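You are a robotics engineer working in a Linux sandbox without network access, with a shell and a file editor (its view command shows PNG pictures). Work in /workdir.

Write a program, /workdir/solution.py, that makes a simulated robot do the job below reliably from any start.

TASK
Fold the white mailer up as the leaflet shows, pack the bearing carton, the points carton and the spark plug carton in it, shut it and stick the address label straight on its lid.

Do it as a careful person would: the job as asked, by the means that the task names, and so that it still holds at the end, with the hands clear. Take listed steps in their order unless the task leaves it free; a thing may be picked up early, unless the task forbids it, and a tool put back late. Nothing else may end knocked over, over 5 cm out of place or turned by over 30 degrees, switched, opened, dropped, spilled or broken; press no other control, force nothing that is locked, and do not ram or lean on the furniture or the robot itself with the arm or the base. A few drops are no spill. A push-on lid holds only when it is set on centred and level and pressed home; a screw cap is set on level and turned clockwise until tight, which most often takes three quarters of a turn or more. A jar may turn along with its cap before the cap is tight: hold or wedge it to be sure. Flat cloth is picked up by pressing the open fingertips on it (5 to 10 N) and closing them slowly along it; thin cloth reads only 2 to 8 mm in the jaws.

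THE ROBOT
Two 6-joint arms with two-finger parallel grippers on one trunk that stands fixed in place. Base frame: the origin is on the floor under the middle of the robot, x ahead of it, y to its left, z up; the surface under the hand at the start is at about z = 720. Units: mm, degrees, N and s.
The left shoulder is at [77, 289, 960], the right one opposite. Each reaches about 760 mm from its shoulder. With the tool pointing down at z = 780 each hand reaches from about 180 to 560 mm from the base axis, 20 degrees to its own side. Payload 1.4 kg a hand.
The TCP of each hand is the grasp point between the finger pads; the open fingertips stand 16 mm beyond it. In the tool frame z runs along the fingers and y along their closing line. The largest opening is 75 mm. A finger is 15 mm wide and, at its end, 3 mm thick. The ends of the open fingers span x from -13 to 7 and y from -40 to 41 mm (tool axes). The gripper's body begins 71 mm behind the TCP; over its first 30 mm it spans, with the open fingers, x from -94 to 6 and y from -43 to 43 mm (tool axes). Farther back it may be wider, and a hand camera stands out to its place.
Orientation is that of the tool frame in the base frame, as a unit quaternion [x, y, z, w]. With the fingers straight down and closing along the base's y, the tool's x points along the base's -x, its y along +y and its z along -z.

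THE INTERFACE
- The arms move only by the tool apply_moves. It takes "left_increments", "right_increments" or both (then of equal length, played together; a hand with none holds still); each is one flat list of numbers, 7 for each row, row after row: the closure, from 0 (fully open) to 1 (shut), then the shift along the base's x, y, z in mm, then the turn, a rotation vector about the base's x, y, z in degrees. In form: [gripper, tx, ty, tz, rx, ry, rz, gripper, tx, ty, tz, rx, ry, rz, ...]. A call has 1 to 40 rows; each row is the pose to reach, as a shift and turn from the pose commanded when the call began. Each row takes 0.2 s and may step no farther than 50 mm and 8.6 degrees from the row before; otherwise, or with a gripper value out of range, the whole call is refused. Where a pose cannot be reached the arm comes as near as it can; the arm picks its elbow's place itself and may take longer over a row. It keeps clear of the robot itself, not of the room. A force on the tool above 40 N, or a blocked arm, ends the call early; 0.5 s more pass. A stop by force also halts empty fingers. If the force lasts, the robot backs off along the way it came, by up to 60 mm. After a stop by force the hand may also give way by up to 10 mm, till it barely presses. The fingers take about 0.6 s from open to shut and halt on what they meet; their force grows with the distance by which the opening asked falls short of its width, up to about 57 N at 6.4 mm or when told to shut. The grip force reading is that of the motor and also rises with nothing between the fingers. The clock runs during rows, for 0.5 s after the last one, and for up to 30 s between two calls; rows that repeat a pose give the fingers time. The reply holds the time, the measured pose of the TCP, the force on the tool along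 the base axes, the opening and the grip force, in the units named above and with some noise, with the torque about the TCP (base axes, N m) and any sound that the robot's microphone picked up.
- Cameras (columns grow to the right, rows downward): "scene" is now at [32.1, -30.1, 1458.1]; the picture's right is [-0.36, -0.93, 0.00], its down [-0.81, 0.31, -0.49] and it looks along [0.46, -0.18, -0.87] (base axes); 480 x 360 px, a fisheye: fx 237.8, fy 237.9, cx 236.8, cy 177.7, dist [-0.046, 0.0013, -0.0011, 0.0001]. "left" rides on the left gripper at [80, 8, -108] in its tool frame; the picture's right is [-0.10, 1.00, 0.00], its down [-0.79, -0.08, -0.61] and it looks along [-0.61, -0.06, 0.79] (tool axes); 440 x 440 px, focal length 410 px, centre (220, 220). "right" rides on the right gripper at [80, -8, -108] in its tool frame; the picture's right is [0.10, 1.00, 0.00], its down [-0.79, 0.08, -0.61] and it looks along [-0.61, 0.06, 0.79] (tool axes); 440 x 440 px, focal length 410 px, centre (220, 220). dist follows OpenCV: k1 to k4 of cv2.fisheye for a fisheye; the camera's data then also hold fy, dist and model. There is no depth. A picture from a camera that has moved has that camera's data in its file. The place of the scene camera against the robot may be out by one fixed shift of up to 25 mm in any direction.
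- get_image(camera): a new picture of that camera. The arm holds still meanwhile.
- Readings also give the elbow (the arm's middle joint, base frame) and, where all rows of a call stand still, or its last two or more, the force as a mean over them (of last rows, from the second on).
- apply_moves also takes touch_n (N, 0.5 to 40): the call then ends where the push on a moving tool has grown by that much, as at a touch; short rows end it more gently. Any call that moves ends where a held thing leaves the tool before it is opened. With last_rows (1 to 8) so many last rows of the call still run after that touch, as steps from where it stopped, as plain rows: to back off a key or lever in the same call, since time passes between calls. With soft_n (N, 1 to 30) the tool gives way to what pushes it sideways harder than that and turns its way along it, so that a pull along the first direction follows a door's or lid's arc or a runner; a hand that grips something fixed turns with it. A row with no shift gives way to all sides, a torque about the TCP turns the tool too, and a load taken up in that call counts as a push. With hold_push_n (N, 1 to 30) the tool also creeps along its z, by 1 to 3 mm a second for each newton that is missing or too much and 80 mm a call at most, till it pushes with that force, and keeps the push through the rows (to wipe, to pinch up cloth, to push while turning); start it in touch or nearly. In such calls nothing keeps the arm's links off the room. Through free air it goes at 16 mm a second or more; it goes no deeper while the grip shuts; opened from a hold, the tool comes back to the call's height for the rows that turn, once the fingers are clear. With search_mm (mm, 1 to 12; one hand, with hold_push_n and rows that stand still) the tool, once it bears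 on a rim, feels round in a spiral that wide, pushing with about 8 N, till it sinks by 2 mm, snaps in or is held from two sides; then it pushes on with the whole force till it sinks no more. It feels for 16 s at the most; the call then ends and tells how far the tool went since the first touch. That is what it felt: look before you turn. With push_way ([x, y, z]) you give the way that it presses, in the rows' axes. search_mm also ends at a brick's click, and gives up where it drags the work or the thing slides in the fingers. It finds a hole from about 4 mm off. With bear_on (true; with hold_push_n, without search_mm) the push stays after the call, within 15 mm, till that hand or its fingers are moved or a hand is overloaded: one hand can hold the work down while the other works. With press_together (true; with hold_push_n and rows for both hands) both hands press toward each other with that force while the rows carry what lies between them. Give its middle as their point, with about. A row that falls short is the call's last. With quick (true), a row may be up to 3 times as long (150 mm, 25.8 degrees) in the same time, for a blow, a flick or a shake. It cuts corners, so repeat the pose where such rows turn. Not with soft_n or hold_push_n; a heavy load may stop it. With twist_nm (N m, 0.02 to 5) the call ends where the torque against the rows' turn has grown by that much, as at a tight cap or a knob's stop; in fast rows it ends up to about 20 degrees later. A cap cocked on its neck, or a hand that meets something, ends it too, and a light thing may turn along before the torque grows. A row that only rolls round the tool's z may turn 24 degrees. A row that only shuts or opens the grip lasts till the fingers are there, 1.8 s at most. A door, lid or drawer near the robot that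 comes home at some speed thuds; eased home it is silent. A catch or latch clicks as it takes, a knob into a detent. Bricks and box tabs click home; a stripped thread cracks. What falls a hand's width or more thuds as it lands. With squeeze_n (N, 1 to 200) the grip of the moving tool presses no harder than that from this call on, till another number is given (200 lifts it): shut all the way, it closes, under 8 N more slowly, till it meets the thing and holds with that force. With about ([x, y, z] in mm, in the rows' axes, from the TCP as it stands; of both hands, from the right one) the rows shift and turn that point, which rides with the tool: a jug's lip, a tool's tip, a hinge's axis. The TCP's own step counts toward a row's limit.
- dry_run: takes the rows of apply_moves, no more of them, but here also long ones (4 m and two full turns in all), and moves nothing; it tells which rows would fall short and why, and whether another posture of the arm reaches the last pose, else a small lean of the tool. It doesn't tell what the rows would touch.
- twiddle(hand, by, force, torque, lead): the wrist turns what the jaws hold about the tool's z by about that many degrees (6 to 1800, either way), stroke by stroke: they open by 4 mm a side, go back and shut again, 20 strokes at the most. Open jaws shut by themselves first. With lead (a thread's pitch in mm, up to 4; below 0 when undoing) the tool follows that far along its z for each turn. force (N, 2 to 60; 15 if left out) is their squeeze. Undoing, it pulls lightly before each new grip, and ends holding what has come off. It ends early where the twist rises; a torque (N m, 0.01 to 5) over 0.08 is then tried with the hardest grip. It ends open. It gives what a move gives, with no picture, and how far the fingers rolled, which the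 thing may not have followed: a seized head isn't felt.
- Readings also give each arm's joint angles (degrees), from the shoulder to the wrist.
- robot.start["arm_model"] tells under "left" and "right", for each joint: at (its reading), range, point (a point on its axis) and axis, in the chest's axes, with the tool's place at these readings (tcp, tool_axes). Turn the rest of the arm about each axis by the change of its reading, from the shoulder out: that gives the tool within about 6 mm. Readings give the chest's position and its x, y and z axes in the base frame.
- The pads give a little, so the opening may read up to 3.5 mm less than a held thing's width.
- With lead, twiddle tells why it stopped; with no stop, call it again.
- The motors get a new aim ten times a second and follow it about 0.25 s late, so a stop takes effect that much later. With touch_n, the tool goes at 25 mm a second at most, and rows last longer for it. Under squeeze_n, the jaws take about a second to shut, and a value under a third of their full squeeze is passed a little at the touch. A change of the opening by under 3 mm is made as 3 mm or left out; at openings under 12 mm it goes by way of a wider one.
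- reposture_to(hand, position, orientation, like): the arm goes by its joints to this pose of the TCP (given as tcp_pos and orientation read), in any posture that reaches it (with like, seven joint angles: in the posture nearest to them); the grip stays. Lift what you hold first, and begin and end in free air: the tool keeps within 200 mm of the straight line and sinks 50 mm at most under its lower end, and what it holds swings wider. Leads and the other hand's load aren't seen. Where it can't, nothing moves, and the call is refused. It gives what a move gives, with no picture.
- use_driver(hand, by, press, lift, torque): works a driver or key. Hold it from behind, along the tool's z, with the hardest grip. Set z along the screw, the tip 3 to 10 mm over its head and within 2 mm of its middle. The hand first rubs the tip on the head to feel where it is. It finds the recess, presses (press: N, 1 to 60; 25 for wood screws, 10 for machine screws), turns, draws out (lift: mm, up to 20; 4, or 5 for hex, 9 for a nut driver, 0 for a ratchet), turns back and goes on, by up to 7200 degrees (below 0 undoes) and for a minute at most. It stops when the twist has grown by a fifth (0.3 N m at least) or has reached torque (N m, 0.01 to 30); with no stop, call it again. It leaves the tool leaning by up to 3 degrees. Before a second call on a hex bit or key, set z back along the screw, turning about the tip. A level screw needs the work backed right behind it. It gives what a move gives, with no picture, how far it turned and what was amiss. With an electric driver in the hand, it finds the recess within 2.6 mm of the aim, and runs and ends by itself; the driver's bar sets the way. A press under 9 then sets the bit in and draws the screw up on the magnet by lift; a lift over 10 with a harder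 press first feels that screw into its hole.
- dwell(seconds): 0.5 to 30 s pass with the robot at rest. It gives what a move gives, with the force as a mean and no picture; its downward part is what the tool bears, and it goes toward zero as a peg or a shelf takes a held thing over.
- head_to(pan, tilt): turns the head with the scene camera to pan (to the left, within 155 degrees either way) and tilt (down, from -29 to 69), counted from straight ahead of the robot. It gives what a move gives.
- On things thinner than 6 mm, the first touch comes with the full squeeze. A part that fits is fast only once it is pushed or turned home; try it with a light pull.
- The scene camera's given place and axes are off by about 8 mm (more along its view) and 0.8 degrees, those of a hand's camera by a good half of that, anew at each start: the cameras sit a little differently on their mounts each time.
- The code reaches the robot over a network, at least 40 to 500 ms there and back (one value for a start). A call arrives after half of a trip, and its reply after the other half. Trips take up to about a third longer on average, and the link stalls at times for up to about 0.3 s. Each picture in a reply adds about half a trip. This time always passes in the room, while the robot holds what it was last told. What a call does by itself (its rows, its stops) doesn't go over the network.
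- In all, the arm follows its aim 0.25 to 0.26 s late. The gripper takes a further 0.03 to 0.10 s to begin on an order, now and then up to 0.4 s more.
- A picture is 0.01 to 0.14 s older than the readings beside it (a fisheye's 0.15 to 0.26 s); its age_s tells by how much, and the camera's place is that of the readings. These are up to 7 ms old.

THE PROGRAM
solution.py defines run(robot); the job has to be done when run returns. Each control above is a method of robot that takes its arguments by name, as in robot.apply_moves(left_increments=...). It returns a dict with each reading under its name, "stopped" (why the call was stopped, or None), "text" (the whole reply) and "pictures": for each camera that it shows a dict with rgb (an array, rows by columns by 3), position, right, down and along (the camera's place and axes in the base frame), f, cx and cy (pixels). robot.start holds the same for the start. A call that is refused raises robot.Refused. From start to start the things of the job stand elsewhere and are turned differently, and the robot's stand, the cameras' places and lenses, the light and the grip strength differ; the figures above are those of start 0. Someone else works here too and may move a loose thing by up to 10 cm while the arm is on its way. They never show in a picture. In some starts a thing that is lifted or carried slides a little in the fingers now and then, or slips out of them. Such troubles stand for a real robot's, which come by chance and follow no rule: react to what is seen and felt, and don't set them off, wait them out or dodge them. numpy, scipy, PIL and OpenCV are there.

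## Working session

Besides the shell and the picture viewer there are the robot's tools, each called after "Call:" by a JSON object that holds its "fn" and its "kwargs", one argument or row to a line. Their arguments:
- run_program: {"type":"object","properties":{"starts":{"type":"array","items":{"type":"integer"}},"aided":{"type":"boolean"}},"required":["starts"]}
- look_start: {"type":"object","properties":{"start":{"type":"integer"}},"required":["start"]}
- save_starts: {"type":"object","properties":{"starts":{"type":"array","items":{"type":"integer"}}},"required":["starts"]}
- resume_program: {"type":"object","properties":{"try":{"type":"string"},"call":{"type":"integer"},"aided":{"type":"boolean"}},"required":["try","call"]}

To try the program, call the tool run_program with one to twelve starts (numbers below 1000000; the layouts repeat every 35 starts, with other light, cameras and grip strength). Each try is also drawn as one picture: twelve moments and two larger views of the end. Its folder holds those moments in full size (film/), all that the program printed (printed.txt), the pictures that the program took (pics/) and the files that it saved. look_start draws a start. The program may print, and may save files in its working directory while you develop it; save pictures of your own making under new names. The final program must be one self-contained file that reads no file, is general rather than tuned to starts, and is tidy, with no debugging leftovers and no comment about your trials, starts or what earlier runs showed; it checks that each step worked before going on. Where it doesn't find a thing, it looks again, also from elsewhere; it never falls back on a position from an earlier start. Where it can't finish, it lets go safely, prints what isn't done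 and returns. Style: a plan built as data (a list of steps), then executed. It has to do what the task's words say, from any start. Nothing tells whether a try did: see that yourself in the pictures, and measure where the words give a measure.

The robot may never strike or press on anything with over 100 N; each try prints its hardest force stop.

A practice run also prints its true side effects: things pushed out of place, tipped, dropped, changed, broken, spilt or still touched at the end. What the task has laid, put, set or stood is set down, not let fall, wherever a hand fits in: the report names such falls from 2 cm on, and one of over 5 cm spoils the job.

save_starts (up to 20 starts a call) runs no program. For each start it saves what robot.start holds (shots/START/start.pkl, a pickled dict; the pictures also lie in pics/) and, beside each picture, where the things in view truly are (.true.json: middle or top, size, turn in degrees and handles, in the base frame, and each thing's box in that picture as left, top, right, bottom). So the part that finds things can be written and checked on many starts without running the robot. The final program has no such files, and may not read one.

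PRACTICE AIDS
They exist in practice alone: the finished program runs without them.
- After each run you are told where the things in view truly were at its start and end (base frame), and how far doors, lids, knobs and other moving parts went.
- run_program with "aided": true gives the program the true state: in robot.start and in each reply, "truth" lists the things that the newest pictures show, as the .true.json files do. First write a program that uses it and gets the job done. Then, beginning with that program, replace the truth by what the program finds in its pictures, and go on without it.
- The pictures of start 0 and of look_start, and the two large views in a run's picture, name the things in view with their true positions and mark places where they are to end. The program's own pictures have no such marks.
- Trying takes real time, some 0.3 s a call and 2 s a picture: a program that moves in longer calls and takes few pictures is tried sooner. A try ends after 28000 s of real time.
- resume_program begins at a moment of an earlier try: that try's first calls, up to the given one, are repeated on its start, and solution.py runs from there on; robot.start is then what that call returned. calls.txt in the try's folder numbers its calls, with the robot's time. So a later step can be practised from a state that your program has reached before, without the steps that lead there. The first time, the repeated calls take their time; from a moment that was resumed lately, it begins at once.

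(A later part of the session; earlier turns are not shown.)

Call:
{"fn": "run_program", "kwargs": {
  "starts": [18,0,14,27],
  "aided": true
}}

```text
start 18: the program ran to its end; ended at 55 s after 29 calls; force stops 0; side effects: none; picture: runs/075_start18/film.png
truly, at the start (base frame, mm): white mailer middle [434.0, 31.0, 721.0], turned -88.0 degrees; bearing carton middle [612.0, 225.0, 729.0], turned 66.0 degrees; white mailer inside top [438.0, 31.0, 723.0], turned -88.0 degrees; points carton middle [446.0, -271.0, 730.0], turned -70.0 degrees; spark plug carton middle [565.0, 334.0, 732.0], turned -166.0 degrees; address label middle [598.0, -321.0, 795.0], turned -72.0 degrees; white mailer right front ear middle [347.0, -100.0, 721.0], turned to -0.0 degrees (shut 90.0, open 0.0); white mailer front wall middle [342.0, 28.0, 721.0], turned to 0.0 degrees (shut 90.0, open 0.0); white mailer right outer wall middle [438.0, -103.0, 721.0], turned to 0.0 degrees (shut 90.0, open 0.0); white mailer right wall top middle [439.0, -137.0, 721.0], turned to 0.0 degrees (shut 90.0, open 0.0); white mailer right inner wall middle [440.0, -171.0, 721.0], turned to 0.0 degrees (shut 90.0, open 0.0); white mailer left front ear middle [339.0, 155.0, 721.0], turned to -0.0 degrees (shut 90.0, open 0.0); white mailer right back ear middle [529.0, -94.0, 721.0], turned to 0.0 degrees (shut 90.0, open 0.0); white mailer left inner wall middle [428.0, 232.0, 721.0], turned to 0.0 degrees (shut 90.0, open 0.0); white mailer back wall middle [526.0, 33.0, 721.0], turned to -0.0 degrees (shut 90.0, open 0.0); white mailer left outer wall middle [430.0, 164.0, 721.0], turned to 0.0 degrees (shut 90.0, open 0.0)
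truly, at the end (base frame, mm): white mailer middle [434.0, 31.0, 721.0], turned -88.0 degrees; bearing carton middle [612.0, 225.0, 729.0], turned 66.0 degrees; white mailer inside top [438.0, 31.0, 723.0], turned -88.0 degrees; points carton middle [446.0, -271.0, 730.0], turned -70.0 degrees; spark plug carton middle [565.0, 334.0, 732.0], turned -166.0 degrees; address label middle [598.0, -321.0, 795.0], turned -72.0 degrees; white mailer left inner wall middle [428.0, 232.0, 721.0], turned to 0.0 degrees (shut 90.0, open 0.0); white mailer left wall top middle [429.0, 198.0, 721.0], turned to 0.0 degrees (shut 90.0, open 0.0); white mailer left front ear middle [339.0, 155.0, 721.0], turned to -0.0 degrees (shut 90.0, open 0.0); white mailer right inner wall middle [440.0, -171.0, 721.0], turned to 0.0 degrees (shut 90.0, open 0.0)
truly, parts that move: white mailer right front ear turns from 90 (shut) to 0 (open) degrees: -0 at the start, -0 to -0 on the way, -0 at the end; white mailer front wall turns from 90 (shut) to 0 (open) degrees: 0 at the start, 0 to 0 on the way, 0 at the end; white mailer right outer wall turns from 90 (shut) to 0 (open) degrees: 0 at the start, 0 to 0 on the way, 0 at the end; white mailer right wall top turns from 90 (shut) to 0 (open) degrees: 0 at the start, 0 to 0 on the way, 0 at the end; white mailer right inner wall turns from 90 (shut) to 0 (open) degrees: 0 at the start, 0 to 0 on the way, 0 at the end; white mailer left front ear turns from 90 (shut) to 0 (open) degrees: -0 at the start, -0 to -0 on the way, -0 at the end; white mailer right back ear turns from 90 (shut) to 0 (open) degrees: 0 at the start, 0 to 0 on the way, 0 at the end; white mailer left inner wall turns from 90 (shut) to 0 (open) degrees: 0 at the start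, 0 to 0 on the way, 0 at the end
== 0 find the things 07:48:45 {} cpu 1
Trouble as I tried to find the things: the label isn't found.
   lean ('right', np.float64(16.55553484752985))
GAVE UP find the things
[29] failed | LfE=0 LinW=0 LWtop=0 RinW=0 | [434, 31, 721] yaw -88 tilt 0

start 0: the program ran to its end; ended at 359 s after 205 calls; force stops 0; side effects: pk mailer right dust is still touched; pk mailer left side is still touched; picture: runs/075_start0/film.png
truly, at the start (base frame, mm): white mailer middle [450.0, -81.0, 721.0], turned 85.0 degrees; bearing carton middle [496.0, 320.0, 729.0], turned 100.0 degrees; white mailer inside top [446.0, -81.0, 723.0], turned 85.0 degrees; points carton middle [330.0, -422.0, 730.0], turned -4.0 degrees; spark plug carton middle [368.0, 302.0, 732.0], turned -171.0 degrees; address label middle [611.0, -418.0, 795.0], turned -78.0 degrees; white mailer right lid wing middle [277.0, 50.0, 721.0], turned to 0.0 degrees (shut 90.0, open 0.0); white mailer right back ear middle [371.0, 54.0, 721.0], turned to 0.0 degrees (shut 90.0, open 0.0); white mailer left lid wing middle [256.0, -179.0, 721.0], turned to 0.0 degrees (shut 90.0, open 0.0); white mailer left back ear middle [348.0, -200.0, 721.0], turned to 0.0 degrees (shut 90.0, open 0.0); white mailer lid middle [268.0, -65.0, 721.0], turned to -0.0 degrees (shut 90.0, open 0.0); white mailer right wall top middle [465.0, 86.0, 721.0], turned to 0.0 degrees (shut 90.0, open 0.0); white mailer right inner wall middle [468.0, 119.0, 721.0], turned to 0.0 degrees (shut 90.0, open 0.0); white mailer right outer wall middle [462.0, 52.0, 721.0], turned to 0.0 degrees (shut 90.0, open 0.0); white mailer back wall middle [358.0, -73.0, 721.0], turned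 to -0.0 degrees (shut 90.0, open 0.0); white mailer tuck flap middle [181.0, -57.0, 721.0], turned to -0.0 degrees (shut 90.0, open 0.0)
truly, at the end (base frame, mm): white mailer middle [450.0, -82.0, 721.0], turned 85.0 degrees; white mailer inside top [446.0, -82.0, 723.0], turned 85.0 degrees; points carton middle [330.0, -422.0, 730.0], turned -4.0 degrees; white mailer left outer wall middle [438.0, -216.0, 721.0], turned to -0.0 degrees (shut 90.0, open 0.0); white mailer right lid wing middle [278.0, 49.0, 721.0], turned to -0.0 degrees (shut 90.0, open 0.0); white mailer left wall top middle [435.0, -250.0, 721.0], turned to 0.0 degrees (shut 90.0, open 0.0); white mailer right back ear middle [372.0, 53.0, 722.0], turned to 0.0 degrees (shut 90.0, open 0.0); white mailer left inner wall middle [432.0, -283.0, 722.0], turned to -0.0 degrees (shut 90.0, open 0.0); white mailer left front ear middle [529.0, -218.0, 722.0], turned to 0.0 degrees (shut 90.0, open 0.0); white mailer left back ear middle [348.0, -201.0, 722.0], turned to 0.0 degrees (shut 90.0, open 0.0); white mailer lid middle [269.0, -66.0, 721.0], turned to 0.0 degrees (shut 90.0, open 0.0); white mailer back wall middle [359.0, -74.0, 721.0], turned to -0.0 degrees (shut 90.0, open 0.0); white mailer right outer wall middle [463.0, 51.0, 722.0], turned to 0.0 degrees (shut 90.0, open 0.0); white mailer front wall middle [542.0, -91.0, 721.0], turned to 0.0 degrees (shut 90.0, open 0.0); white mailer tuck flap middle [182.0, -58.0, 722.0], turned to -0.0 degrees (shut 90.0, open 0.0); white mailer right wall top middle [466.0, 85.0, 722.0], turned to -0.0 degrees (shut 90.0, open 0.0)
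truly, parts that move: white mailer right lid wing turns from 90 (shut) to 0 (open) degrees: 0 at the start, 0 to 0 on the way, -0 at the end; white mailer right back ear turns from 90 (shut) to 0 (open) degrees: 0 at the start, 0 to 0 on the way, 0 at the end; white mailer left lid wing turns from 90 (shut) to 0 (open) degrees: 0 at the start, 0 to 0 on the way, 0 at the end; white mailer left back ear turns from 90 (shut) to 0 (open) degrees: 0 at the start, 0 to 0 on the way, 0 at the end; white mailer lid turns from 90 (shut) to 0 (open) degrees: -0 at the start, -0 to -0 on the way, 0 at the end; white mailer right wall top turns from 90 (shut) to 0 (open) degrees: 0 at the start, 0 to 0 on the way, -0 at the end; white mailer right inner wall turns from 90 (shut) to 0 (open) degrees: 0 at the start, 0 to 0 on the way, 0 at the end; white mailer right outer wall turns from 90 (shut) to 0 (open) degrees: 0 at the start, 0 to 0 on the way, 0 at the end
== 0 find the things 07:48:45 {} cpu 1
    bearing carton [506. 333.] 5 [10.1 12.8 -5.1]
    points carton [ 349. -423.] 88 [19.2 -1.4  1.6]
    spark plug carton [379. 313.] 9 [11.3 11.3  0.4]
    address label [ 844. -222.] 29 [233.3 196.3  16.7]
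   lean ('right', np.float64(16.55553484752985))
CHECKPOINT s0 call 23
== 1 check the arms and cameras 07:49:20 {'head_to': 1, 'apply_moves': 21, 'dwell': 6, 'get_image': 3} cpu 5
   cal left 9 [1.  1.8 1.5 2.2 2.6 4.6 3.  1.8 2.6 1.6 0.6]
   cal right 9 [1.  1.8 1.5 2.2 2.6 4.6 3.  1.8 2.6 1.6 2.  1.1 3.1 1.7 3.3 2.  4.1 1.  1.5 0.6 0.7]
    bearing carton [496. 326.] 5 [ 0.3  5.8 -5.1]
    points carton [ 336. -421.] 87 [5.8 1.1 0.9]
    spark plug carton [370. 307.] 9 [1.7 4.5 0.3]
    address label [ 615. -411.] 12 [ 4.2  6.7 -0.1]
   lean ('left', np.float64(17.20322891581638))
CHECKPOINT s1 call 111
== 2 lay the mailer ready 07:51:28 {'apply_moves': 75, 'dwell': 24, 'get_image': 14} cpu 19
[114] at [453. -78.] 85.0 share 0.90 err [ 2.8  2.9 -0. ]
   aside bearing carton [496.2 324.6 720. ] 4 -> [480. 360.] 20 left 10 52
   close look bearing carton [ 0.2 -3.   2.4] 7.2 (np.float32(0.68369627), np.float64(0.7886178861788617))
[153] at [453. -78.] 85.0 share 0.90 err [ 2.8  3.1 -0. ]
   aside spark plug carton [375.7 308.  720. ] 7 -> [360. 380.] 40 left 12 24
   close look spark plug carton [-3.7 -3.9  4.5] 2.4 (np.float32(0.48472264), np.float64(0.6453900709219859))
[193] at [453. -78.] 85.0 share 0.90 err [2.9 3.  0. ]
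   [201] left hand out of reach, approached as far as the arm can: row 4 (row 4: the arm would meet the robot's body; short by 4.0 mm and 1.0 degrees)
Trouble as I tried to lay the mailer ready: a move was cut short: left hand out of reach, approached as far as the arm can.
GAVE UP lay the mailer ready
[205] failed l [106.3 144.5   4.8] F[-0.7 -0.1 10.7] w0 r [-129.5   -8.1    2.4] F[-0.  -0.   8.4] w0 | bW=0 fW=0 LbE=0 LfE=0 LinW=0 LoutW=0 LWtop=0 lid=0 RbE=0 Rlidwing=0 RoutW=0 RWtop=0 tuck=0 | [450, -82, 721] yaw 85 tilt 0

start 14: the program ran to its end; ended at 1076 s after 494 calls; force stops 0; side effects: pk mailer back is still touched; pk mailer lid is still touched; pk mailer left dust is still touched; picture: runs/075_start14/film.png
truly, at the start (base frame, mm): white mailer middle [314.0, -17.0, 721.0], turned -68.0 degrees; bearing carton middle [411.0, 326.0, 729.0], turned 74.0 degrees; white mailer inside top [318.0, -15.0, 723.0], turned -68.0 degrees; points carton middle [263.0, -471.0, 730.0], turned -175.0 degrees; spark plug carton middle [253.0, 385.0, 732.0], turned 135.0 degrees; address label middle [447.0, -369.0, 795.0], turned -124.0 degrees; white mailer right front ear middle [278.0, -169.0, 721.0], turned to -0.0 degrees (shut 90.0, open 0.0); white mailer right outer wall middle [364.0, -141.0, 721.0], turned to 0.0 degrees (shut 90.0, open 0.0); white mailer right wall top middle [377.0, -173.0, 721.0], turned to 0.0 degrees (shut 90.0, open 0.0); white mailer right inner wall middle [390.0, -203.0, 721.0], turned to 0.0 degrees (shut 90.0, open 0.0); white mailer left outer wall middle [263.0, 107.0, 721.0], turned to 0.0 degrees (shut 90.0, open 0.0); white mailer left front ear middle [182.0, 67.0, 721.0], turned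 to -0.0 degrees (shut 90.0, open 0.0); white mailer front wall middle [229.0, -52.0, 721.0], turned to 0.0 degrees (shut 90.0, open 0.0); white mailer left wall top middle [251.0, 139.0, 721.0], turned to 0.0 degrees (shut 90.0, open 0.0); white mailer left inner wall middle [238.0, 169.0, 721.0], turned to 0.0 degrees (shut 90.0, open 0.0); white mailer left back ear middle [350.0, 135.0, 721.0], turned to 0.0 degrees (shut 90.0, open 0.0)
truly, at the end (base frame, mm): white mailer middle [406.0, 174.0, 721.0], turned -70.0 degrees; bearing carton middle [449.0, 441.0, 729.0], turned 21.0 degrees; white mailer inside top [410.0, 176.0, 723.0], turned -70.0 degrees; points carton middle [263.0, -471.0, 730.0], turned -175.0 degrees; address label middle [447.0, -369.0, 795.0], turned -124.0 degrees; white mailer left lid wing middle [336.0, 270.0, 799.0], turned to -10.4 degrees (shut 90.0, open 0.0); white mailer back wall middle [441.0, 187.0, 740.0], turned to 143.1 degrees (shut 90.0, open 0.0); white mailer left front ear middle [292.0, 261.0, 752.0], turned to -38.7 degrees (shut 90.0, open 0.0); white mailer right back ear middle [491.0, 72.0, 746.0], turned to -18.9 degrees (shut 90.0, open 0.0); white mailer lid middle [374.0, 162.0, 795.0], turned to -1.3 degrees (shut 90.0, open 0.0); white mailer left outer wall middle [359.0, 300.0, 722.0], turned to 0.0 degrees (shut 90.0, open 0.0); white mailer right outer wall middle [453.0, 49.0, 722.0], turned to 0.1 degrees (shut 90.0, open 0.0); white mailer right lid wing middle [413.0, 55.0, 796.0], turned to 0.0 degrees (shut 90.0, open 0.0); white mailer left back ear middle [403.0, 308.0, 746.0], turned to -18.9 degrees (shut 90.0, open 0.0); white mailer front wall middle [351.0, 154.0, 752.0], turned to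 94.2 degrees (shut 90.0, open 0.0); white mailer left inner wall middle [336.0, 362.0, 731.0], turned to 17.7 degrees (shut 90.0, open 0.0)
truly, parts that move: white mailer right front ear turns from 90 (shut) to 0 (open) degrees: -0 at the start, -68.7 to -0 on the way, -38.7 at the end; white mailer right outer wall turns from 90 (shut) to 0 (open) degrees: 0 at the start, -0.1 to 0.1 on the way, 0.1 at the end; white mailer right wall top turns from 90 (shut) to 0 (open) degrees: 0 at the start, -0.6 to 7 on the way, -0.6 at the end; white mailer right inner wall turns from 90 (shut) to 0 (open) degrees: 0 at the start, 0 to 38.9 on the way, 17.4 at the end; white mailer left outer wall turns from 90 (shut) to 0 (open) degrees: 0 at the start, -0.1 to 0 on the way, 0 at the end; white mailer left front ear turns from 90 (shut) to 0 (open) degrees: -0 at the start, -68.7 to -0 on the way, -38.7 at the end; white mailer front wall turns from 90 (shut) to 0 (open) degrees: 0 at the start, 0 to 157.9 on the way, 94.2 at the end; white mailer left wall top turns from 90 (shut) to 0 (open) degrees: 0 at the start, 0 to 8.1 on the way, 0.4 at the end
0 err [ 6.4 -2.9  0.1]
[305] at [415. 174.] -67.9 share 1.00 err [ 6.4 -2.9  0.1]
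[320] prised l [-192.9   -2.4   26.7] F[-0.4 -3.7 22.9] w60 g7 fW=0 LinW=38 Llidwing=0 LWtop=6  [408,179,722] -68
[326] at [414. 176.] -68.2 share 1.00 err [ 6.4 -2.9 -0.2] Lin=20/18
CHECKPOINT s4 call 326
== 5 lift the front wall's edge 07:59:27 {'apply_moves': 44, 'dwell': 18, 'get_image': 2} cpu 46
[329] at [414. 176.] -68.2 share 1.00 err [ 6.3 -2.9 -0.2]
[332] at [415. 176.] -68.2 share 0.99 err [ 6.6 -3.1 -0.2]
[347] prised l [-50.5 -88.1  18.7] F[-1.6 -1.3 27.6] w62 g11 fW=27 LinW=18 LWtop=0 RWtop=-1  [407,178,721] -68
[353] at [414. 173.] -68.0 share 1.00 err [ 7.1 -2.5  0. ] f=10/10
CHECKPOINT s5 call 353
== 6 fold the front wall up 08:00:35 {'apply_moves': 45, 'dwell': 20, 'get_image': 2} cpu 48
[367] at [414. 174.] -68.0 share 0.99 err [ 7. -2.  0.]
[395] front l [-35.3  -1.9  29.6] F[ 0.9 -5.   9.2] w23 g1 fW=157  [407,176,721] -68
[403] at [414. 173.] -68.0 share 0.99 err [ 6.8 -2.9 -0. ] f=100 LfE=-40/-39 RfE=-41/-39
   lean ('right', np.float64(12.804983237758087))
CHECKPOINT s6 call 403
== 7 lift the left wing's edge 08:02:47 {'apply_moves': 94, 'dwell': 32, 'get_image': 2} cpu 51
[406] at [414. 173.] -68.0 share 0.99 err [ 6.8 -3.  -0. ]
[421] prised l [-101.7  189.6    9.9] F[ 1.1  0.7 10.3] w0 g5 fW=94 LinW=18 Llidwing=7 LWtop=0  [407,181,722] -67
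[427] at [412. 172.] -68.6 share 0.99 err [ 6.5 -2.7 -0.6] Lwing=6/7
CHECKPOINT s7 call 427
== 8 fold the back wall up 08:03:44 {'apply_moves': 38, 'dwell': 16, 'get_image': 1} cpu 52
[440] at [413. 173.] -68.7 share 0.98 err [ 6.5 -2.3 -0.7]
[450] under l [-125.6  186.5   12.9] F[-1.5 -0.1  1.8] w30 g0 bW=0 fW=94 Llidwing=10 lid=0  [406,175,721] -68
[468] pinch l [-90.7 123.2 109.1] F[ 0.9 -0.3 -0.1] w3 g32 bW=59 fW=94 Llidwing=21 lid=5  [407,175,721] -69
[483] 138 l [-90.9 -31.5  77.6] F[0.2 0.4 6.2] w2 g32 fW=94 Llidwing=-12 lid=6  [406,175,721] -69
   [490] STOP stopped in row 6 (right hand): the arm was blocked; the commanded pose is now the measured one
Trouble as I tried to fold the back wall up: a move was cut short: stopped in row 6 (right hand): the arm was blocked; the commanded pose is now the measured one.
   lean ('right', np.float64(17.278053530987492))
GAVE UP fold the back wall up
[494] failed l [-91.2 -29.8  76.5] F[-2.5 -1.1  2.7] w2 r [45.3 30.3 28.9] F[0.6 0.8 1.6] w0 | bW=143 fW=94 LbE=-19 LfE=-39 LinW=18 Llidwing=-10 LoutW=0 lid=-1 RbE=-19 Rlidwing=0 RoutW=0 | [406, 174, 721] yaw -70 tilt 0

start 27: the program ran to its end; ended at 56 s after 29 calls; force stops 0; side effects: none; picture: runs/075_start27/film.png
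truly, at the start (base frame, mm): white mailer middle [459.0, 107.0, 721.0], turned -164.0 degrees; bearing carton middle [529.0, 338.0, 729.0], turned -27.0 degrees; white mailer inside top [460.0, 104.0, 723.0], turned -164.0 degrees; points carton middle [340.0, -329.0, 730.0], turned -49.0 degrees; spark plug carton middle [720.0, 284.0, 732.0], turned 49.0 degrees; address label middle [447.0, -333.0, 795.0], turned -115.0 degrees; white mailer right lid wing middle [399.0, -101.0, 721.0], turned to 0.0 degrees (shut 90.0, open 0.0); white mailer right back ear middle [361.0, -15.0, 721.0], turned to 0.0 degrees (shut 90.0, open 0.0); white mailer right inner wall middle [265.0, 53.0, 721.0], turned to -0.0 degrees (shut 90.0, open 0.0); white mailer right wall top middle [297.0, 62.0, 721.0], turned to -0.0 degrees (shut 90.0, open 0.0); white mailer right outer wall middle [330.0, 71.0, 721.0], turned to -0.0 degrees (shut 90.0, open 0.0); white mailer right front ear middle [312.0, 160.0, 721.0], turned to -0.0 degrees (shut 90.0, open 0.0); white mailer lid middle [509.0, -68.0, 721.0], turned to -0.0 degrees (shut 90.0, open 0.0); white mailer back wall middle [484.0, 19.0, 721.0], turned to -0.0 degrees (shut 90.0, open 0.0); white mailer front wall middle [434.0, 196.0, 721.0], turned to 0.0 degrees (shut 90.0, open 0.0); white mailer tuck flap middle [532.0, -152.0, 721.0], turned to -0.0 degrees (shut 90.0, open 0.0)
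truly, at the end (base frame, mm): white mailer middle [459.0, 107.0, 721.0], turned -164.0 degrees; bearing carton middle [529.0, 338.0, 729.0], turned -27.0 degrees; white mailer inside top [460.0, 104.0, 723.0], turned -164.0 degrees; points carton middle [340.0, -329.0, 730.0], turned -49.0 degrees; spark plug carton middle [720.0, 284.0, 732.0], turned 49.0 degrees; address label middle [447.0, -333.0, 795.0], turned -115.0 degrees; label feeder middle [482.0, -349.0, 757.0], turned -115.0 degrees; white mailer right front ear middle [312.0, 160.0, 721.0], turned to -0.0 degrees (shut 90.0, open 0.0); white mailer front wall middle [434.0, 196.0, 721.0], turned to 0.0 degrees (shut 90.0, open 0.0)
truly, parts that move: white mailer right lid wing turns from 90 (shut) to 0 (open) degrees: 0 at the start, 0 to 0 on the way, 0 at the end; white mailer right back ear turns from 90 (shut) to 0 (open) degrees: 0 at the start, 0 to 0 on the way, 0 at the end; white mailer right inner wall turns from 90 (shut) to 0 (open) degrees: -0 at the start, -0 to -0 on the way, -0 at the end; white mailer right wall top turns from 90 (shut) to 0 (open) degrees: -0 at the start, -0 to -0 on the way, -0 at the end; white mailer right outer wall turns from 90 (shut) to 0 (open) degrees: -0 at the start, -0 to -0 on the way, -0 at the end; white mailer right front ear turns from 90 (shut) to 0 (open) degrees: -0 at the start, -0 to -0 on the way, -0 at the end; white mailer lid turns from 90 (shut) to 0 (open) degrees: -0 at the start, -0 to -0 on the way, -0 at the end; white mailer back wall turns from 90 (shut) to 0 (open) degrees: -0 at the start, -0 to -0 on the way, -0 at the end
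== 0 find the things 07:48:45 {} cpu 1
Trouble as I tried to find the things: the label isn't found.
   lean ('right', np.float64(16.55553484752985))
GAVE UP find the things
[29] failed | fW=0 RfE=0 | [459, 107, 721] yaw -164 tilt 0
```

```bash
cd /workdir && ls && wc -l src/*.py && cat src/a_geom.py src/b_arm.py
```

```text
__pycache__
dev
old
pics
runs
shots
solution.py
src
start0
v
   151 src/a_geom.py
   329 src/b_arm.py
    54 src/b_box.py
   349 src/c_see.py
    74 src/d_cal.py
   283 src/e_job.py
   262 src/e_place.py
   309 src/f_fold.py
   161 src/g_lid.py
   103 src/h_label.py
    90 src/k_plan.py
  2165 total
"""Fold a roll-end mailer, pack three cartons in it, shut it and stick the label on its lid.

Lengths are in mm, angles in degrees. A pose is a 4 x 4 matrix. The mailer's frame has its origin
on the table under the middle of the floor panel, x to the mailer's right and y toward its lid.
"""
import re
from copy import copy
from itertools import islice, product

import cv2
import numpy as np
from scipy.ndimage import map_coordinates
from scipy.optimize import least_squares
from scipy.spatial import cKDTree
from scipy.spatial.transform import Rotation

TABLE = 720.0
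CARD = 2.8
UP = np.array([0.0, 0.0, 1.0])


class Failed(Exception):
    """A step could not be done."""


class Moved(Failed):
    """The work no longer lies where the step found it."""


# ---------------------------------------------------------------- geometry

def unit(v):
    v = np.asarray(v, float)
    return v / np.linalg.norm(v, axis=-1, keepdims=True)


def wrap(angle):
    return (angle + 180.0) % 360.0 - 180.0


def cos(angle):
    return np.cos(np.radians(angle))


def sin(angle):
    return np.sin(np.radians(angle))


def shift(x=0.0, y=0.0, z=0.0):
    T = np.eye(4)
    T[:3, 3] = x, y, z
    return T


def turn(axis, angle):
    T = np.eye(4)
    i, j = (axis + 1) % 3, (axis + 2) % 3
    T[i, i] = T[j, j] = cos(angle)
    T[j, i] = sin(angle)
    T[i, j] = -T[j, i]
    return T


def rx(angle):
    return turn(0, angle)


def ry(angle):
    return turn(1, angle)


def rz(angle):
    return turn(2, angle)


def nudge(v):
    """The pose given by a shift v[:3] and a rotation vector v[3:]."""
    T = shift(*v[:3])
    T[:3, :3] = cv2.Rodrigues(np.radians(np.asarray(v[3:6], float)))[0]
    return T


def rotvec(R):
    return Rotation.from_matrix(R[:3, :3]).as_rotvec(degrees=True)


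def inv(T):
    I = np.eye(4)
    I[:3, :3] = T[:3, :3].T
    I[:3, 3] = -I[:3, :3] @ T[:3, 3]
    return I


def apply(T, points):
    return np.asarray(points, float) @ T[:3, :3].T + T[:3, 3]


def rotate(T, vectors):
    return np.asarray(vectors, float) @ T[:3, :3].T


def yaw_of(T):
    return np.degrees(np.arctan2(T[1, 0], T[0, 0]))


def on_table(x, y, yaw):
    return shift(x, y, TABLE) @ rz(yaw)


def blend(A, B, s):
    """The pose at the share s of the way from A to B."""
    T = nudge(np.r_[0, 0, 0, s * rotvec(B @ inv(A))]) @ A
    T[:3, 3] = A[:3, 3] + s * (B[:3, 3] - A[:3, 3])
    return T


def gap(A, B):
    """The distance and the angle between two poses."""
    return np.linalg.norm(A[:3, 3] - B[:3, 3]), np.linalg.norm(rotvec(B @ inv(A)))


def tool(point, along, camera_side):
    """The pose of the fingertips at point, with the fingers running along the given direction."""
    z = unit(along)
    x = unit(np.asarray(camera_side, float) - z * np.dot(camera_side, z))
    T = shift(*point)
    T[:3, :3] = np.c_[x, np.cross(z, x), z]
    return T


def heading(azimuth, dip, roll):
    """The fingers point toward azimuth and dip below level; at roll 0 the camera is over them."""
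    return rz(azimuth) @ ry(90 + dip) @ rz(180 + roll)


def by_finger(T, toward, width):
    """The pose at which one finger, the one farthest toward the given way, has its tip where T has its origin."""
    return T @ shift(0, -np.sign(T[:3, 1] @ toward) * (width / 2 + 2), 0)


def between(x, table):
    """The rest of a table's row, interpolated at the value x of its first column."""
    table = np.asarray(table, float)
    return [np.interp(x, table[:, 0], column) for column in table.T[1:]]


def steps(first, last, step):
    """Even steps, none longer than step, from just after first to last."""
    return np.linspace(first, last, int(abs(last - first) / step - 1e-9) + 2)[1:]


# ---------------------------------------------------------------- arms

JOINT_RANGE = np.array([[-148, 173], [-88, 118], [28, 175], [-88, 88], [2, 178], [-118, 118]], float)
FRICTION = np.array([0.28, 1.08, 0.68, 0.6, 0.62, 0.62])     # how far each joint trails its aim
STIFFNESS = np.array([80.0, 80.0, 80.0, 10.0, 10.0, 10.0])   # N m / rad
YIELD = 0.6                                                  # the share of the sag that a push causes too
OPEN = 75.0
TIP = shift(1, 0, 16)                                        # between the fingertips, from the TCP
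FLANGE = shift(166.3, 0, -44) @ ry(90)
MOST_LEAN = 25.0                                             # off a wanted pose that is out of reach
HAND = ((1, 2, 11, 6), (-2, 3, 0, 10), (-8, 6, -15, 16), (-14, 13, -38, 21), (-48, 13, -46, 20),     # x, y, z, radius
        (-14, 28, -71, 27), (-44, 28, -71, 27), (-75, 28, -71, 27), (-44, 0, -105, 33), (-44, 0, -135, 33), (-44, 0, -170, 36),
        (10, 0, -123, 11), (32, 0, -123, 11), (54, 0, -123, 11), (88, 8, -118, 21))

# What an arm's readings are off by, and how far that may be: joint zeros, sag under the arm's own
# weight, the place and lean of its foot, and the seat of its camera.
ZERO, SAG, FOOT, MOUNT, GEAR = slice(0, 6), slice(6, 12), slice(12, 18), slice(18, 24), slice(24, 30)
ARM_MEAN = np.r_[np.zeros(6), 0, 0.07, 0.15, 1.0, 2.0, 0.5, np.zeros(4), -1.0, 0, np.zeros(12)]
ARM_SPREAD = np.r_[1.5, 1.5, 1.5, 3, 3, 3, 0.01, 0.05, 0.15, 0.5, 0.8, 0.5, 8, 5, 4, 0.5, 0.6, 0.01,
                   6, 4, 8, 0.6, 0.6, 0.6, 0.4, 0.2, 0.3, 0.3, 0.5, 0.1]


def chain(side, q):
    """The TCP's pose, and a point on each joint's axis and that axis, for the joint angles q."""
    links = ((shift(60, 300 * side, 960), 2, -side, q[0]), (shift(20), 1, 1, q[1]),
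             (shift(z=264), 1, 1, q[2] - 90), (shift(245, 0, 60), 1, 1, q[3]),
             (shift(74), 2, side, q[4] - 90), (np.eye(4), 0, -side, q[5]))
    T, points, axes = np.eye(4), [], []
    for link, axis, sign, angle in links:
        T = T @ link @ turn(axis, sign * angle)
        points.append(T[:3, 3])
        axes.append(sign * T[:3, axis])
    return T @ FLANGE, np.array(points), np.array(axes)


def joints_for(side, T):
    """The joint angles for a TCP pose, and the room left to the nearest limit (below 0: out of reach)."""
    wrist = apply(T, [-44, 0, -166.3]) - [60, 300 * side, 960]
    swing = np.degrees(np.arctan2(wrist[1], wrist[0]))
    z, wrist = rotate(rz(-swing), [T[:3, 2], wrist])
    q5 = 90 + side * np.degrees(np.arcsin(np.clip(z[1], -1, 1)))
    pitch = wrap(np.degrees(np.arctan2(-z[2], z[0])) - 90) + 90
    x, y = wrist[0] - 20 - 74 * cos(pitch), wrist[2] + 74 * sin(pitch)
    upper, fore, span = 264.0, np.hypot(245, 60), np.hypot(x, y)
    bend = np.arccos(np.clip((span ** 2 - upper ** 2 - fore ** 2) / (2 * upper * fore), -1, 1))
    q2 = np.degrees(np.arctan2(x, y) - np.arctan2(fore * np.sin(bend), upper + fore * np.cos(bend)))
    q3 = np.degrees(bend + np.arctan2(60, 245))
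    roll = inv(rz(swing) @ ry(pitch) @ rz(side * (q5 - 90))) @ T @ ry(-90)
    q = np.array([-side * swing, q2, q3, pitch - q2 - q3 + 90, q5,
                  -side * np.degrees(np.arctan2(roll[2, 1], roll[1, 1]))])
    return q, min((q - JOINT_RANGE[:, 0]).min(), (JOINT_RANGE[:, 1] - q).min(), upper + fore - span)


def off_deck(tip):
    """The room that the wrist and the camera have to the deck that stands out from the robot's trunk."""
    (x, _, z), (cx, _, cz) = apply(tip @ inv(TIP), [(-44, 0, -166.3), (95, 0, -118)])
    return np.array([max(x - 199, z - 975), max(cx - 164, cz - 925, 790 - cz)]) / 2


def pose_of(position, *axes):
    T = shift(*position)
    u, _, v = np.linalg.svd(np.array(axes, float).T)
    T[:3, :3] = u @ v
    return T


class Arm:
    """One arm: its readings, what it was last told, and where its fingertips truly are."""

    def __init__(self, name, reply):
        self.name, self.side = name, 1 if name == "left" else -1
        self.errors = ARM_MEAN.copy()
        self.read(reply)
        picture = reply["pictures"][name]
        self.lens = inv(chain(self.side, self.q)[0]) @ pose_of(
            picture["position"], picture["right"], picture["down"], picture["along"])
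        self.aim = self.q.copy()        # the joint angles last commanded
        self.lead = np.zeros(6)         # the part of the aim that overcomes the joints' friction
        self.goal = self.q.copy()       # the readings wanted
        self.push = np.zeros(6)         # the force and the torque (N mm) wanted at the fingertips
        self.extra = np.zeros(3)        # the part of that force that keeps them on their path
        self.width = self.opening

    def read(self, reply):
        if self.name + "_joint angles" in reply:
            self.q = np.delete(np.array(reply[self.name + "_joint angles"], float), 2)
            self.opening = reply[self.name + "_opening"]
            self.grip_force = reply[self.name + "_finger_force"]
            self.force = np.array(reply.get(self.name + "_mean force", reply[self.name + "_force"]), float)

    def bent(self, q, errors):
        """How far the links stand from the readings q."""
        T, points, axes = chain(self.side, q)
        weights = ((8.0, apply(T, [-35, 0, -120]), 6), (10.0, (points[2] + points[3]) / 2, 3), (5.0, points[3], 3))
        load = sum((np.arange(6) < reach) * (axes * np.cross(at - points, -newtons * UP)).sum(1)
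                   for newtons, at, reach in weights) / 1000
        return errors[ZERO] + errors[SAG] * load + errors[GEAR] * (q - [30, 25, 90, 50, 90, 0]) / 60

    def foot(self, errors):
        shoulder = shift(60, 300 * self.side, 960)
        return shoulder @ nudge(errors[FOOT]) @ inv(shoulder)

    def tcp(self, q, errors):
        return self.foot(errors) @ chain(self.side, q + self.bent(q, errors))[0]

    def camera(self, q, errors):
        return self.tcp(q, errors) @ self.lens @ nudge(errors[MOUNT])

    def tip_at(self, q):
        return self.tcp(q, self.errors) @ TIP

    @property
    def tip(self):
        torque = np.radians(self.aim - self.lead - self.q) * STIFFNESS
        return self.tip_at(self.q - YIELD * self.errors[SAG] * torque)

    @property
    def wanted(self):
        return self.tip_at(self.goal)

    def exact(self, tip):
        """The readings at which the fingertips truly have this pose, and the room left to the limits and the trunk."""
        true, room = joints_for(self.side, inv(self.foot(self.errors)) @ tip @ inv(TIP))
        q = true - self.bent(true - self.errors[ZERO], self.errors)
        q = true - self.bent(q, self.errors)
        return q, min(room, (q - JOINT_RANGE[:, 0]).min(), (JOINT_RANGE[:, 1] - q).min(), *off_deck(tip))

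    def room(self, *tips):
        return min(self.exact(tip)[1] for tip in tips)

    def solve(self, tip, push=np.zeros(6)):
        """The readings that bring the fingertips to this pose or, with the least lean, to its place."""
        q, room = self.exact(tip)
        low, high = (JOINT_RANGE + [3, -3]).T - self.give(q, push)
        if room > 3 and (low < q).all() and (q < high).all():
            return q

        def misses(q):
            T = self.tip_at(q)
            return np.r_[(T - tip)[:3, 3], 0.15 * rotvec(T @ inv(tip)), np.minimum(off_deck(T) - 3, 0)]

        fit = least_squares(misses, np.clip(q, low + 0.1, high - 0.1), bounds=(low, high), ftol=1e-3, max_nfev=15)
        if np.linalg.norm(fit.fun) > 0.15 * MOST_LEAN:
            raise Failed("the %s hand can't reach %s" % (self.name, tip[:3, 3].round()))
        #@ LEANS.append((self.name,np.linalg.norm(fit.fun)/0.15))
        return fit.x

    def body(self, q, width):
        """Balls that cover the arm and its hand: their middles and radii."""
        T, points, axes = chain(self.side, q + self.bent(q, self.errors))
        hand = np.array([(x, y * s + width / 2 * s * (z > -60), z, r) for x, y, z, r in HAND for s in (-1, 1)])
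        fore = points[3] - points[2]
        crook = points[2] + 0.057 * fore + 0.231 * np.cross(fore, axes[2])
        links = [np.linspace((*a, r), (*b, r), count) for a, b, r, count in (
            (points[1], points[2], 42, 8), (crook, points[3], 38, 9), (points[3], points[4], 38, 3),
            (points[4], points[4] + 66 * self.side * axes[4], 38, 3))]
        balls = np.vstack([np.c_[apply(T, hand[:, :3]), hand[:, 3]], *links])
        return apply(self.foot(self.errors), balls[:, :3]), balls[:, 3]

    def give(self, q, push):
        """How far the joints' aim has to lie beyond q for the fingertips to push with this force and torque."""
        T, points, axes = chain(self.side, q)
        torque = (axes * (np.cross((T @ TIP)[:3, 3] - points, push[:3]) + push[3:])).sum(1) / 1000
        return np.degrees(torque / STIFFNESS) + YIELD * self.errors[SAG] * torque

    def softness(self):
        """How far the fingertips give way, in mm for each newton, as a 3 x 3 matrix."""
        return np.array([self.tip_at(self.goal + self.give(self.goal, push))[:3, 3] - self.wanted[:3, 3]
                         for push in np.eye(6)[:3]]).T


class Way:
    """A stretch of one hand's motion: where it ends, and its opening and push there.

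    Along the direction loose, Rig.follow lets the push alone rule.
    """

    def __init__(self, tip=None, width=None, push=None, joints=None, loose=(0, 0, 0)):
        self.tip, self.width, self.joints, self.loose = tip, width, joints, np.array(loose, float)
        self.push = None if push is None else np.r_[push, np.zeros(6 - len(push))]

    def placed(self, frame, side):
        """This Way, given in frame, in the base frame; for side -1 its mirror image."""
        T = frame @ np.diag([side, 1, 1, 1])
        tip = None if self.tip is None else T @ self.tip @ np.diag([1, side, 1, 1])
        push = None if self.push is None else np.r_[rotate(T, self.push[:3]), side * rotate(T, self.push[3:])]
        return Way(tip, self.width, push, self.joints, rotate(T, self.loose))


def as_way(step):
    return step if isinstance(step, Way) else Way(step)


SLACK = Way(push=(0, 0, 0))


class Rig:
    """The robot's two arms, moved so that the true fingertips follow given paths."""

    def __init__(self, robot):
        self.robot = robot
        self.left, self.right = Arm("left", robot.start), Arm("right", robot.start)
        self.arms = (self.left, self.right)
        self.heard, self.calls = "", 0

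    def call(self, control, **arguments):
        self.calls += 1
        reply = getattr(self.robot, control)(**arguments)
        for arm in self.arms:
            arm.read(reply)
        self.heard += str(reply.get("heard") or "")
        return reply

    def wait(self, seconds=0.5):
        self.call("dwell", seconds=seconds)

    def send(self, aims, **options):
        """Plays rows of (joint aims, opening) for one or both arms."""
        arms, rows = list(aims), list(zip(*aims.values()))
        while rows:
            last, played = [(arm.aim, arm.width) for arm in arms], []
            for number, row in enumerate(rows):
                steps = max(max(np.divide(gap(chain(arm.side, a[0])[0], chain(arm.side, b[0])[0]), (45, 7.5)))
                            for arm, a, b in zip(arms, last, row))
                for s in np.linspace(0, 1, int(steps) + 2)[1:]:
                    played.append((number + (s == 1), [(a[0] + s * (b[0] - a[0]), b[1]) for a, b in zip(last, row)]))
                last = row
            played, increments = played[:40], {}
            for k, arm in enumerate(arms):
                origin, flat = chain(arm.side, arm.aim)[0], []
                for _, row in played:
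                    arm.aim, arm.width = row[k]
                    T = chain(arm.side, arm.aim)[0]
                    flat += [1 - arm.width / OPEN, *(T[:3, 3] - origin[:3, 3]), *rotvec(T @ inv(origin))]
                increments[arm.name + "_increments"] = [float(v) for v in flat]
            reply = self.call("apply_moves", **increments, **options)
            trouble = reply["stopped"] or next((key for key in reply if "out of reach" in key), None)
            if trouble:
                self.resume(arms)
                if "left the tool" not in trouble:
                    raise Failed("a move was cut short: " + trouble)
                played = played[:int(re.search(r"row (\d+)", trouble).group(1))]
            rows = rows[min(played[-1][0], len(rows) - bool(trouble)):]

    def resume(self, moving):
        """A stop makes both arms slack; the one that stood still takes up its push again."""
        held = {arm: [(arm.aim, arm.width)] for arm in self.arms if arm not in moving}
        for arm in self.arms:
            arm.aim = arm.q.copy()
        if held:
            self.send(held)

    def grip(self, arm, width, squeeze=200):
        self.send({arm: [(arm.aim, width)]}, squeeze_n=squeeze)

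    def move(self, paths, speed=120.0, **options):
        """Moves one or both hands through lists of Ways, stretch by stretch in step."""
        paths = {arm: list(map(as_way, ways)) for arm, ways in paths.items()}
        aims = {arm: [] for arm in paths}
        state = {arm: (arm.goal, arm.width, arm.push, arm.lead) for arm in paths}
        for k in range(max(map(len, paths.values()))):
            ways = {arm: ways[k] if k < len(ways) else Way() for arm, ways in paths.items()}
            count = max(self.rows_for(arm, state[arm], way, speed) for arm, way in ways.items())
            for arm, way in ways.items():
                q0, width0, push0, lead = state[arm]
                width = width0 if way.width is None else way.width
                push = push0 if way.push is None else way.push
                q, begin = q0, arm.tip_at(q0)
                for s in np.arange(1, count + 1) / count:
                    last, pushing = q, push0 + s * (push - push0)
                    if way.joints is not None:
                        q = q0 + s * (way.joints - q0)
                    else:
                        q = arm.solve(begin if way.tip is None else blend(begin, way.tip, s), pushing)
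                    lead = np.clip(lead + 12 * (q - last), -FRICTION, FRICTION)
                    aims[arm].append((q + lead + arm.give(q, pushing), width0 + s * (width - width0)))
                state[arm] = q, width, push, lead
        for arm in paths:
            arm.goal, _, arm.push, arm.lead = state[arm]
            arm.extra = arm.extra * arm.push.any()
        self.send(aims, **options)

    def follow(self, paths, most=6.0, speed=80.0, **options):
        """As move, but with up to so many newtons more, where the work holds the fingertips off their path."""
        for k in range(max(map(len, paths.values()))):
            step = {}
            for arm, ways in paths.items():
                way = as_way(ways[min(k, len(ways) - 1)])
                firm = np.eye(3) - np.outer(way.loose, way.loose)
                extra = firm @ (arm.extra + 0.8 * np.linalg.solve(
                    firm @ arm.softness() @ firm + np.eye(3), (arm.wanted - arm.tip)[:3, 3]))
                arm.extra = extra * min(1.0, most / max(np.linalg.norm(extra), 1e-6))
                step[arm] = [Way(way.tip, way.width, np.r_[arm.extra, 0, 0, 0] + (0 if way.push is None else way.push))]
            self.move(step, speed, **options)

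    @staticmethod
    def rows_for(arm, state, way, speed):
        q0, width, push, _ = state
        begin = arm.tip_at(q0)
        end = way.tip if way.tip is not None else begin if way.joints is None else arm.tip_at(way.joints)
        distance, angle = gap(begin, end)
        swing = np.abs(arm.exact(end)[0] - q0).max()
        rows = max(distance / (0.2 * speed), max(angle, swing) / min(0.05 * speed, 5.0))
        if way.joints is not None:
            rows = max(rows, np.abs(way.joints - q0)[:3].sum() / (0.025 * speed))
        if way.width is not None:
            rows = max(rows, abs(way.width - width) / (0.4 * speed))
        if way.push is not None:
            rows = max(rows, np.linalg.norm((way.push - push) / [2, 2, 2, 150, 150, 150]))
        return max(1, int(np.ceil(rows)))

    def settle(self, *arms, within=0.8, tries=4):
        """Trims the aim of free hands till the readings are the wanted ones."""
        for _ in range(tries):
            self.wait()
            aims = {}
            for arm in arms:
                distance, angle = gap(arm.tip, arm.wanted)
                if distance > within or angle > within:
                    miss = arm.goal - arm.q
                    onward = np.sign(miss) == np.sign(arm.lead)
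                    trimmed = np.where(onward, arm.lead + miss, np.sign(miss) * 0.85 * FRICTION)
                    arm.lead = np.where(np.abs(miss) > 0.12, np.clip(trimmed, -3, 3), arm.lead)
                    aims[arm] = [(arm.goal + arm.lead + arm.give(arm.goal, arm.push), arm.width)]
            if not aims:
                return
            self.send(aims)
```

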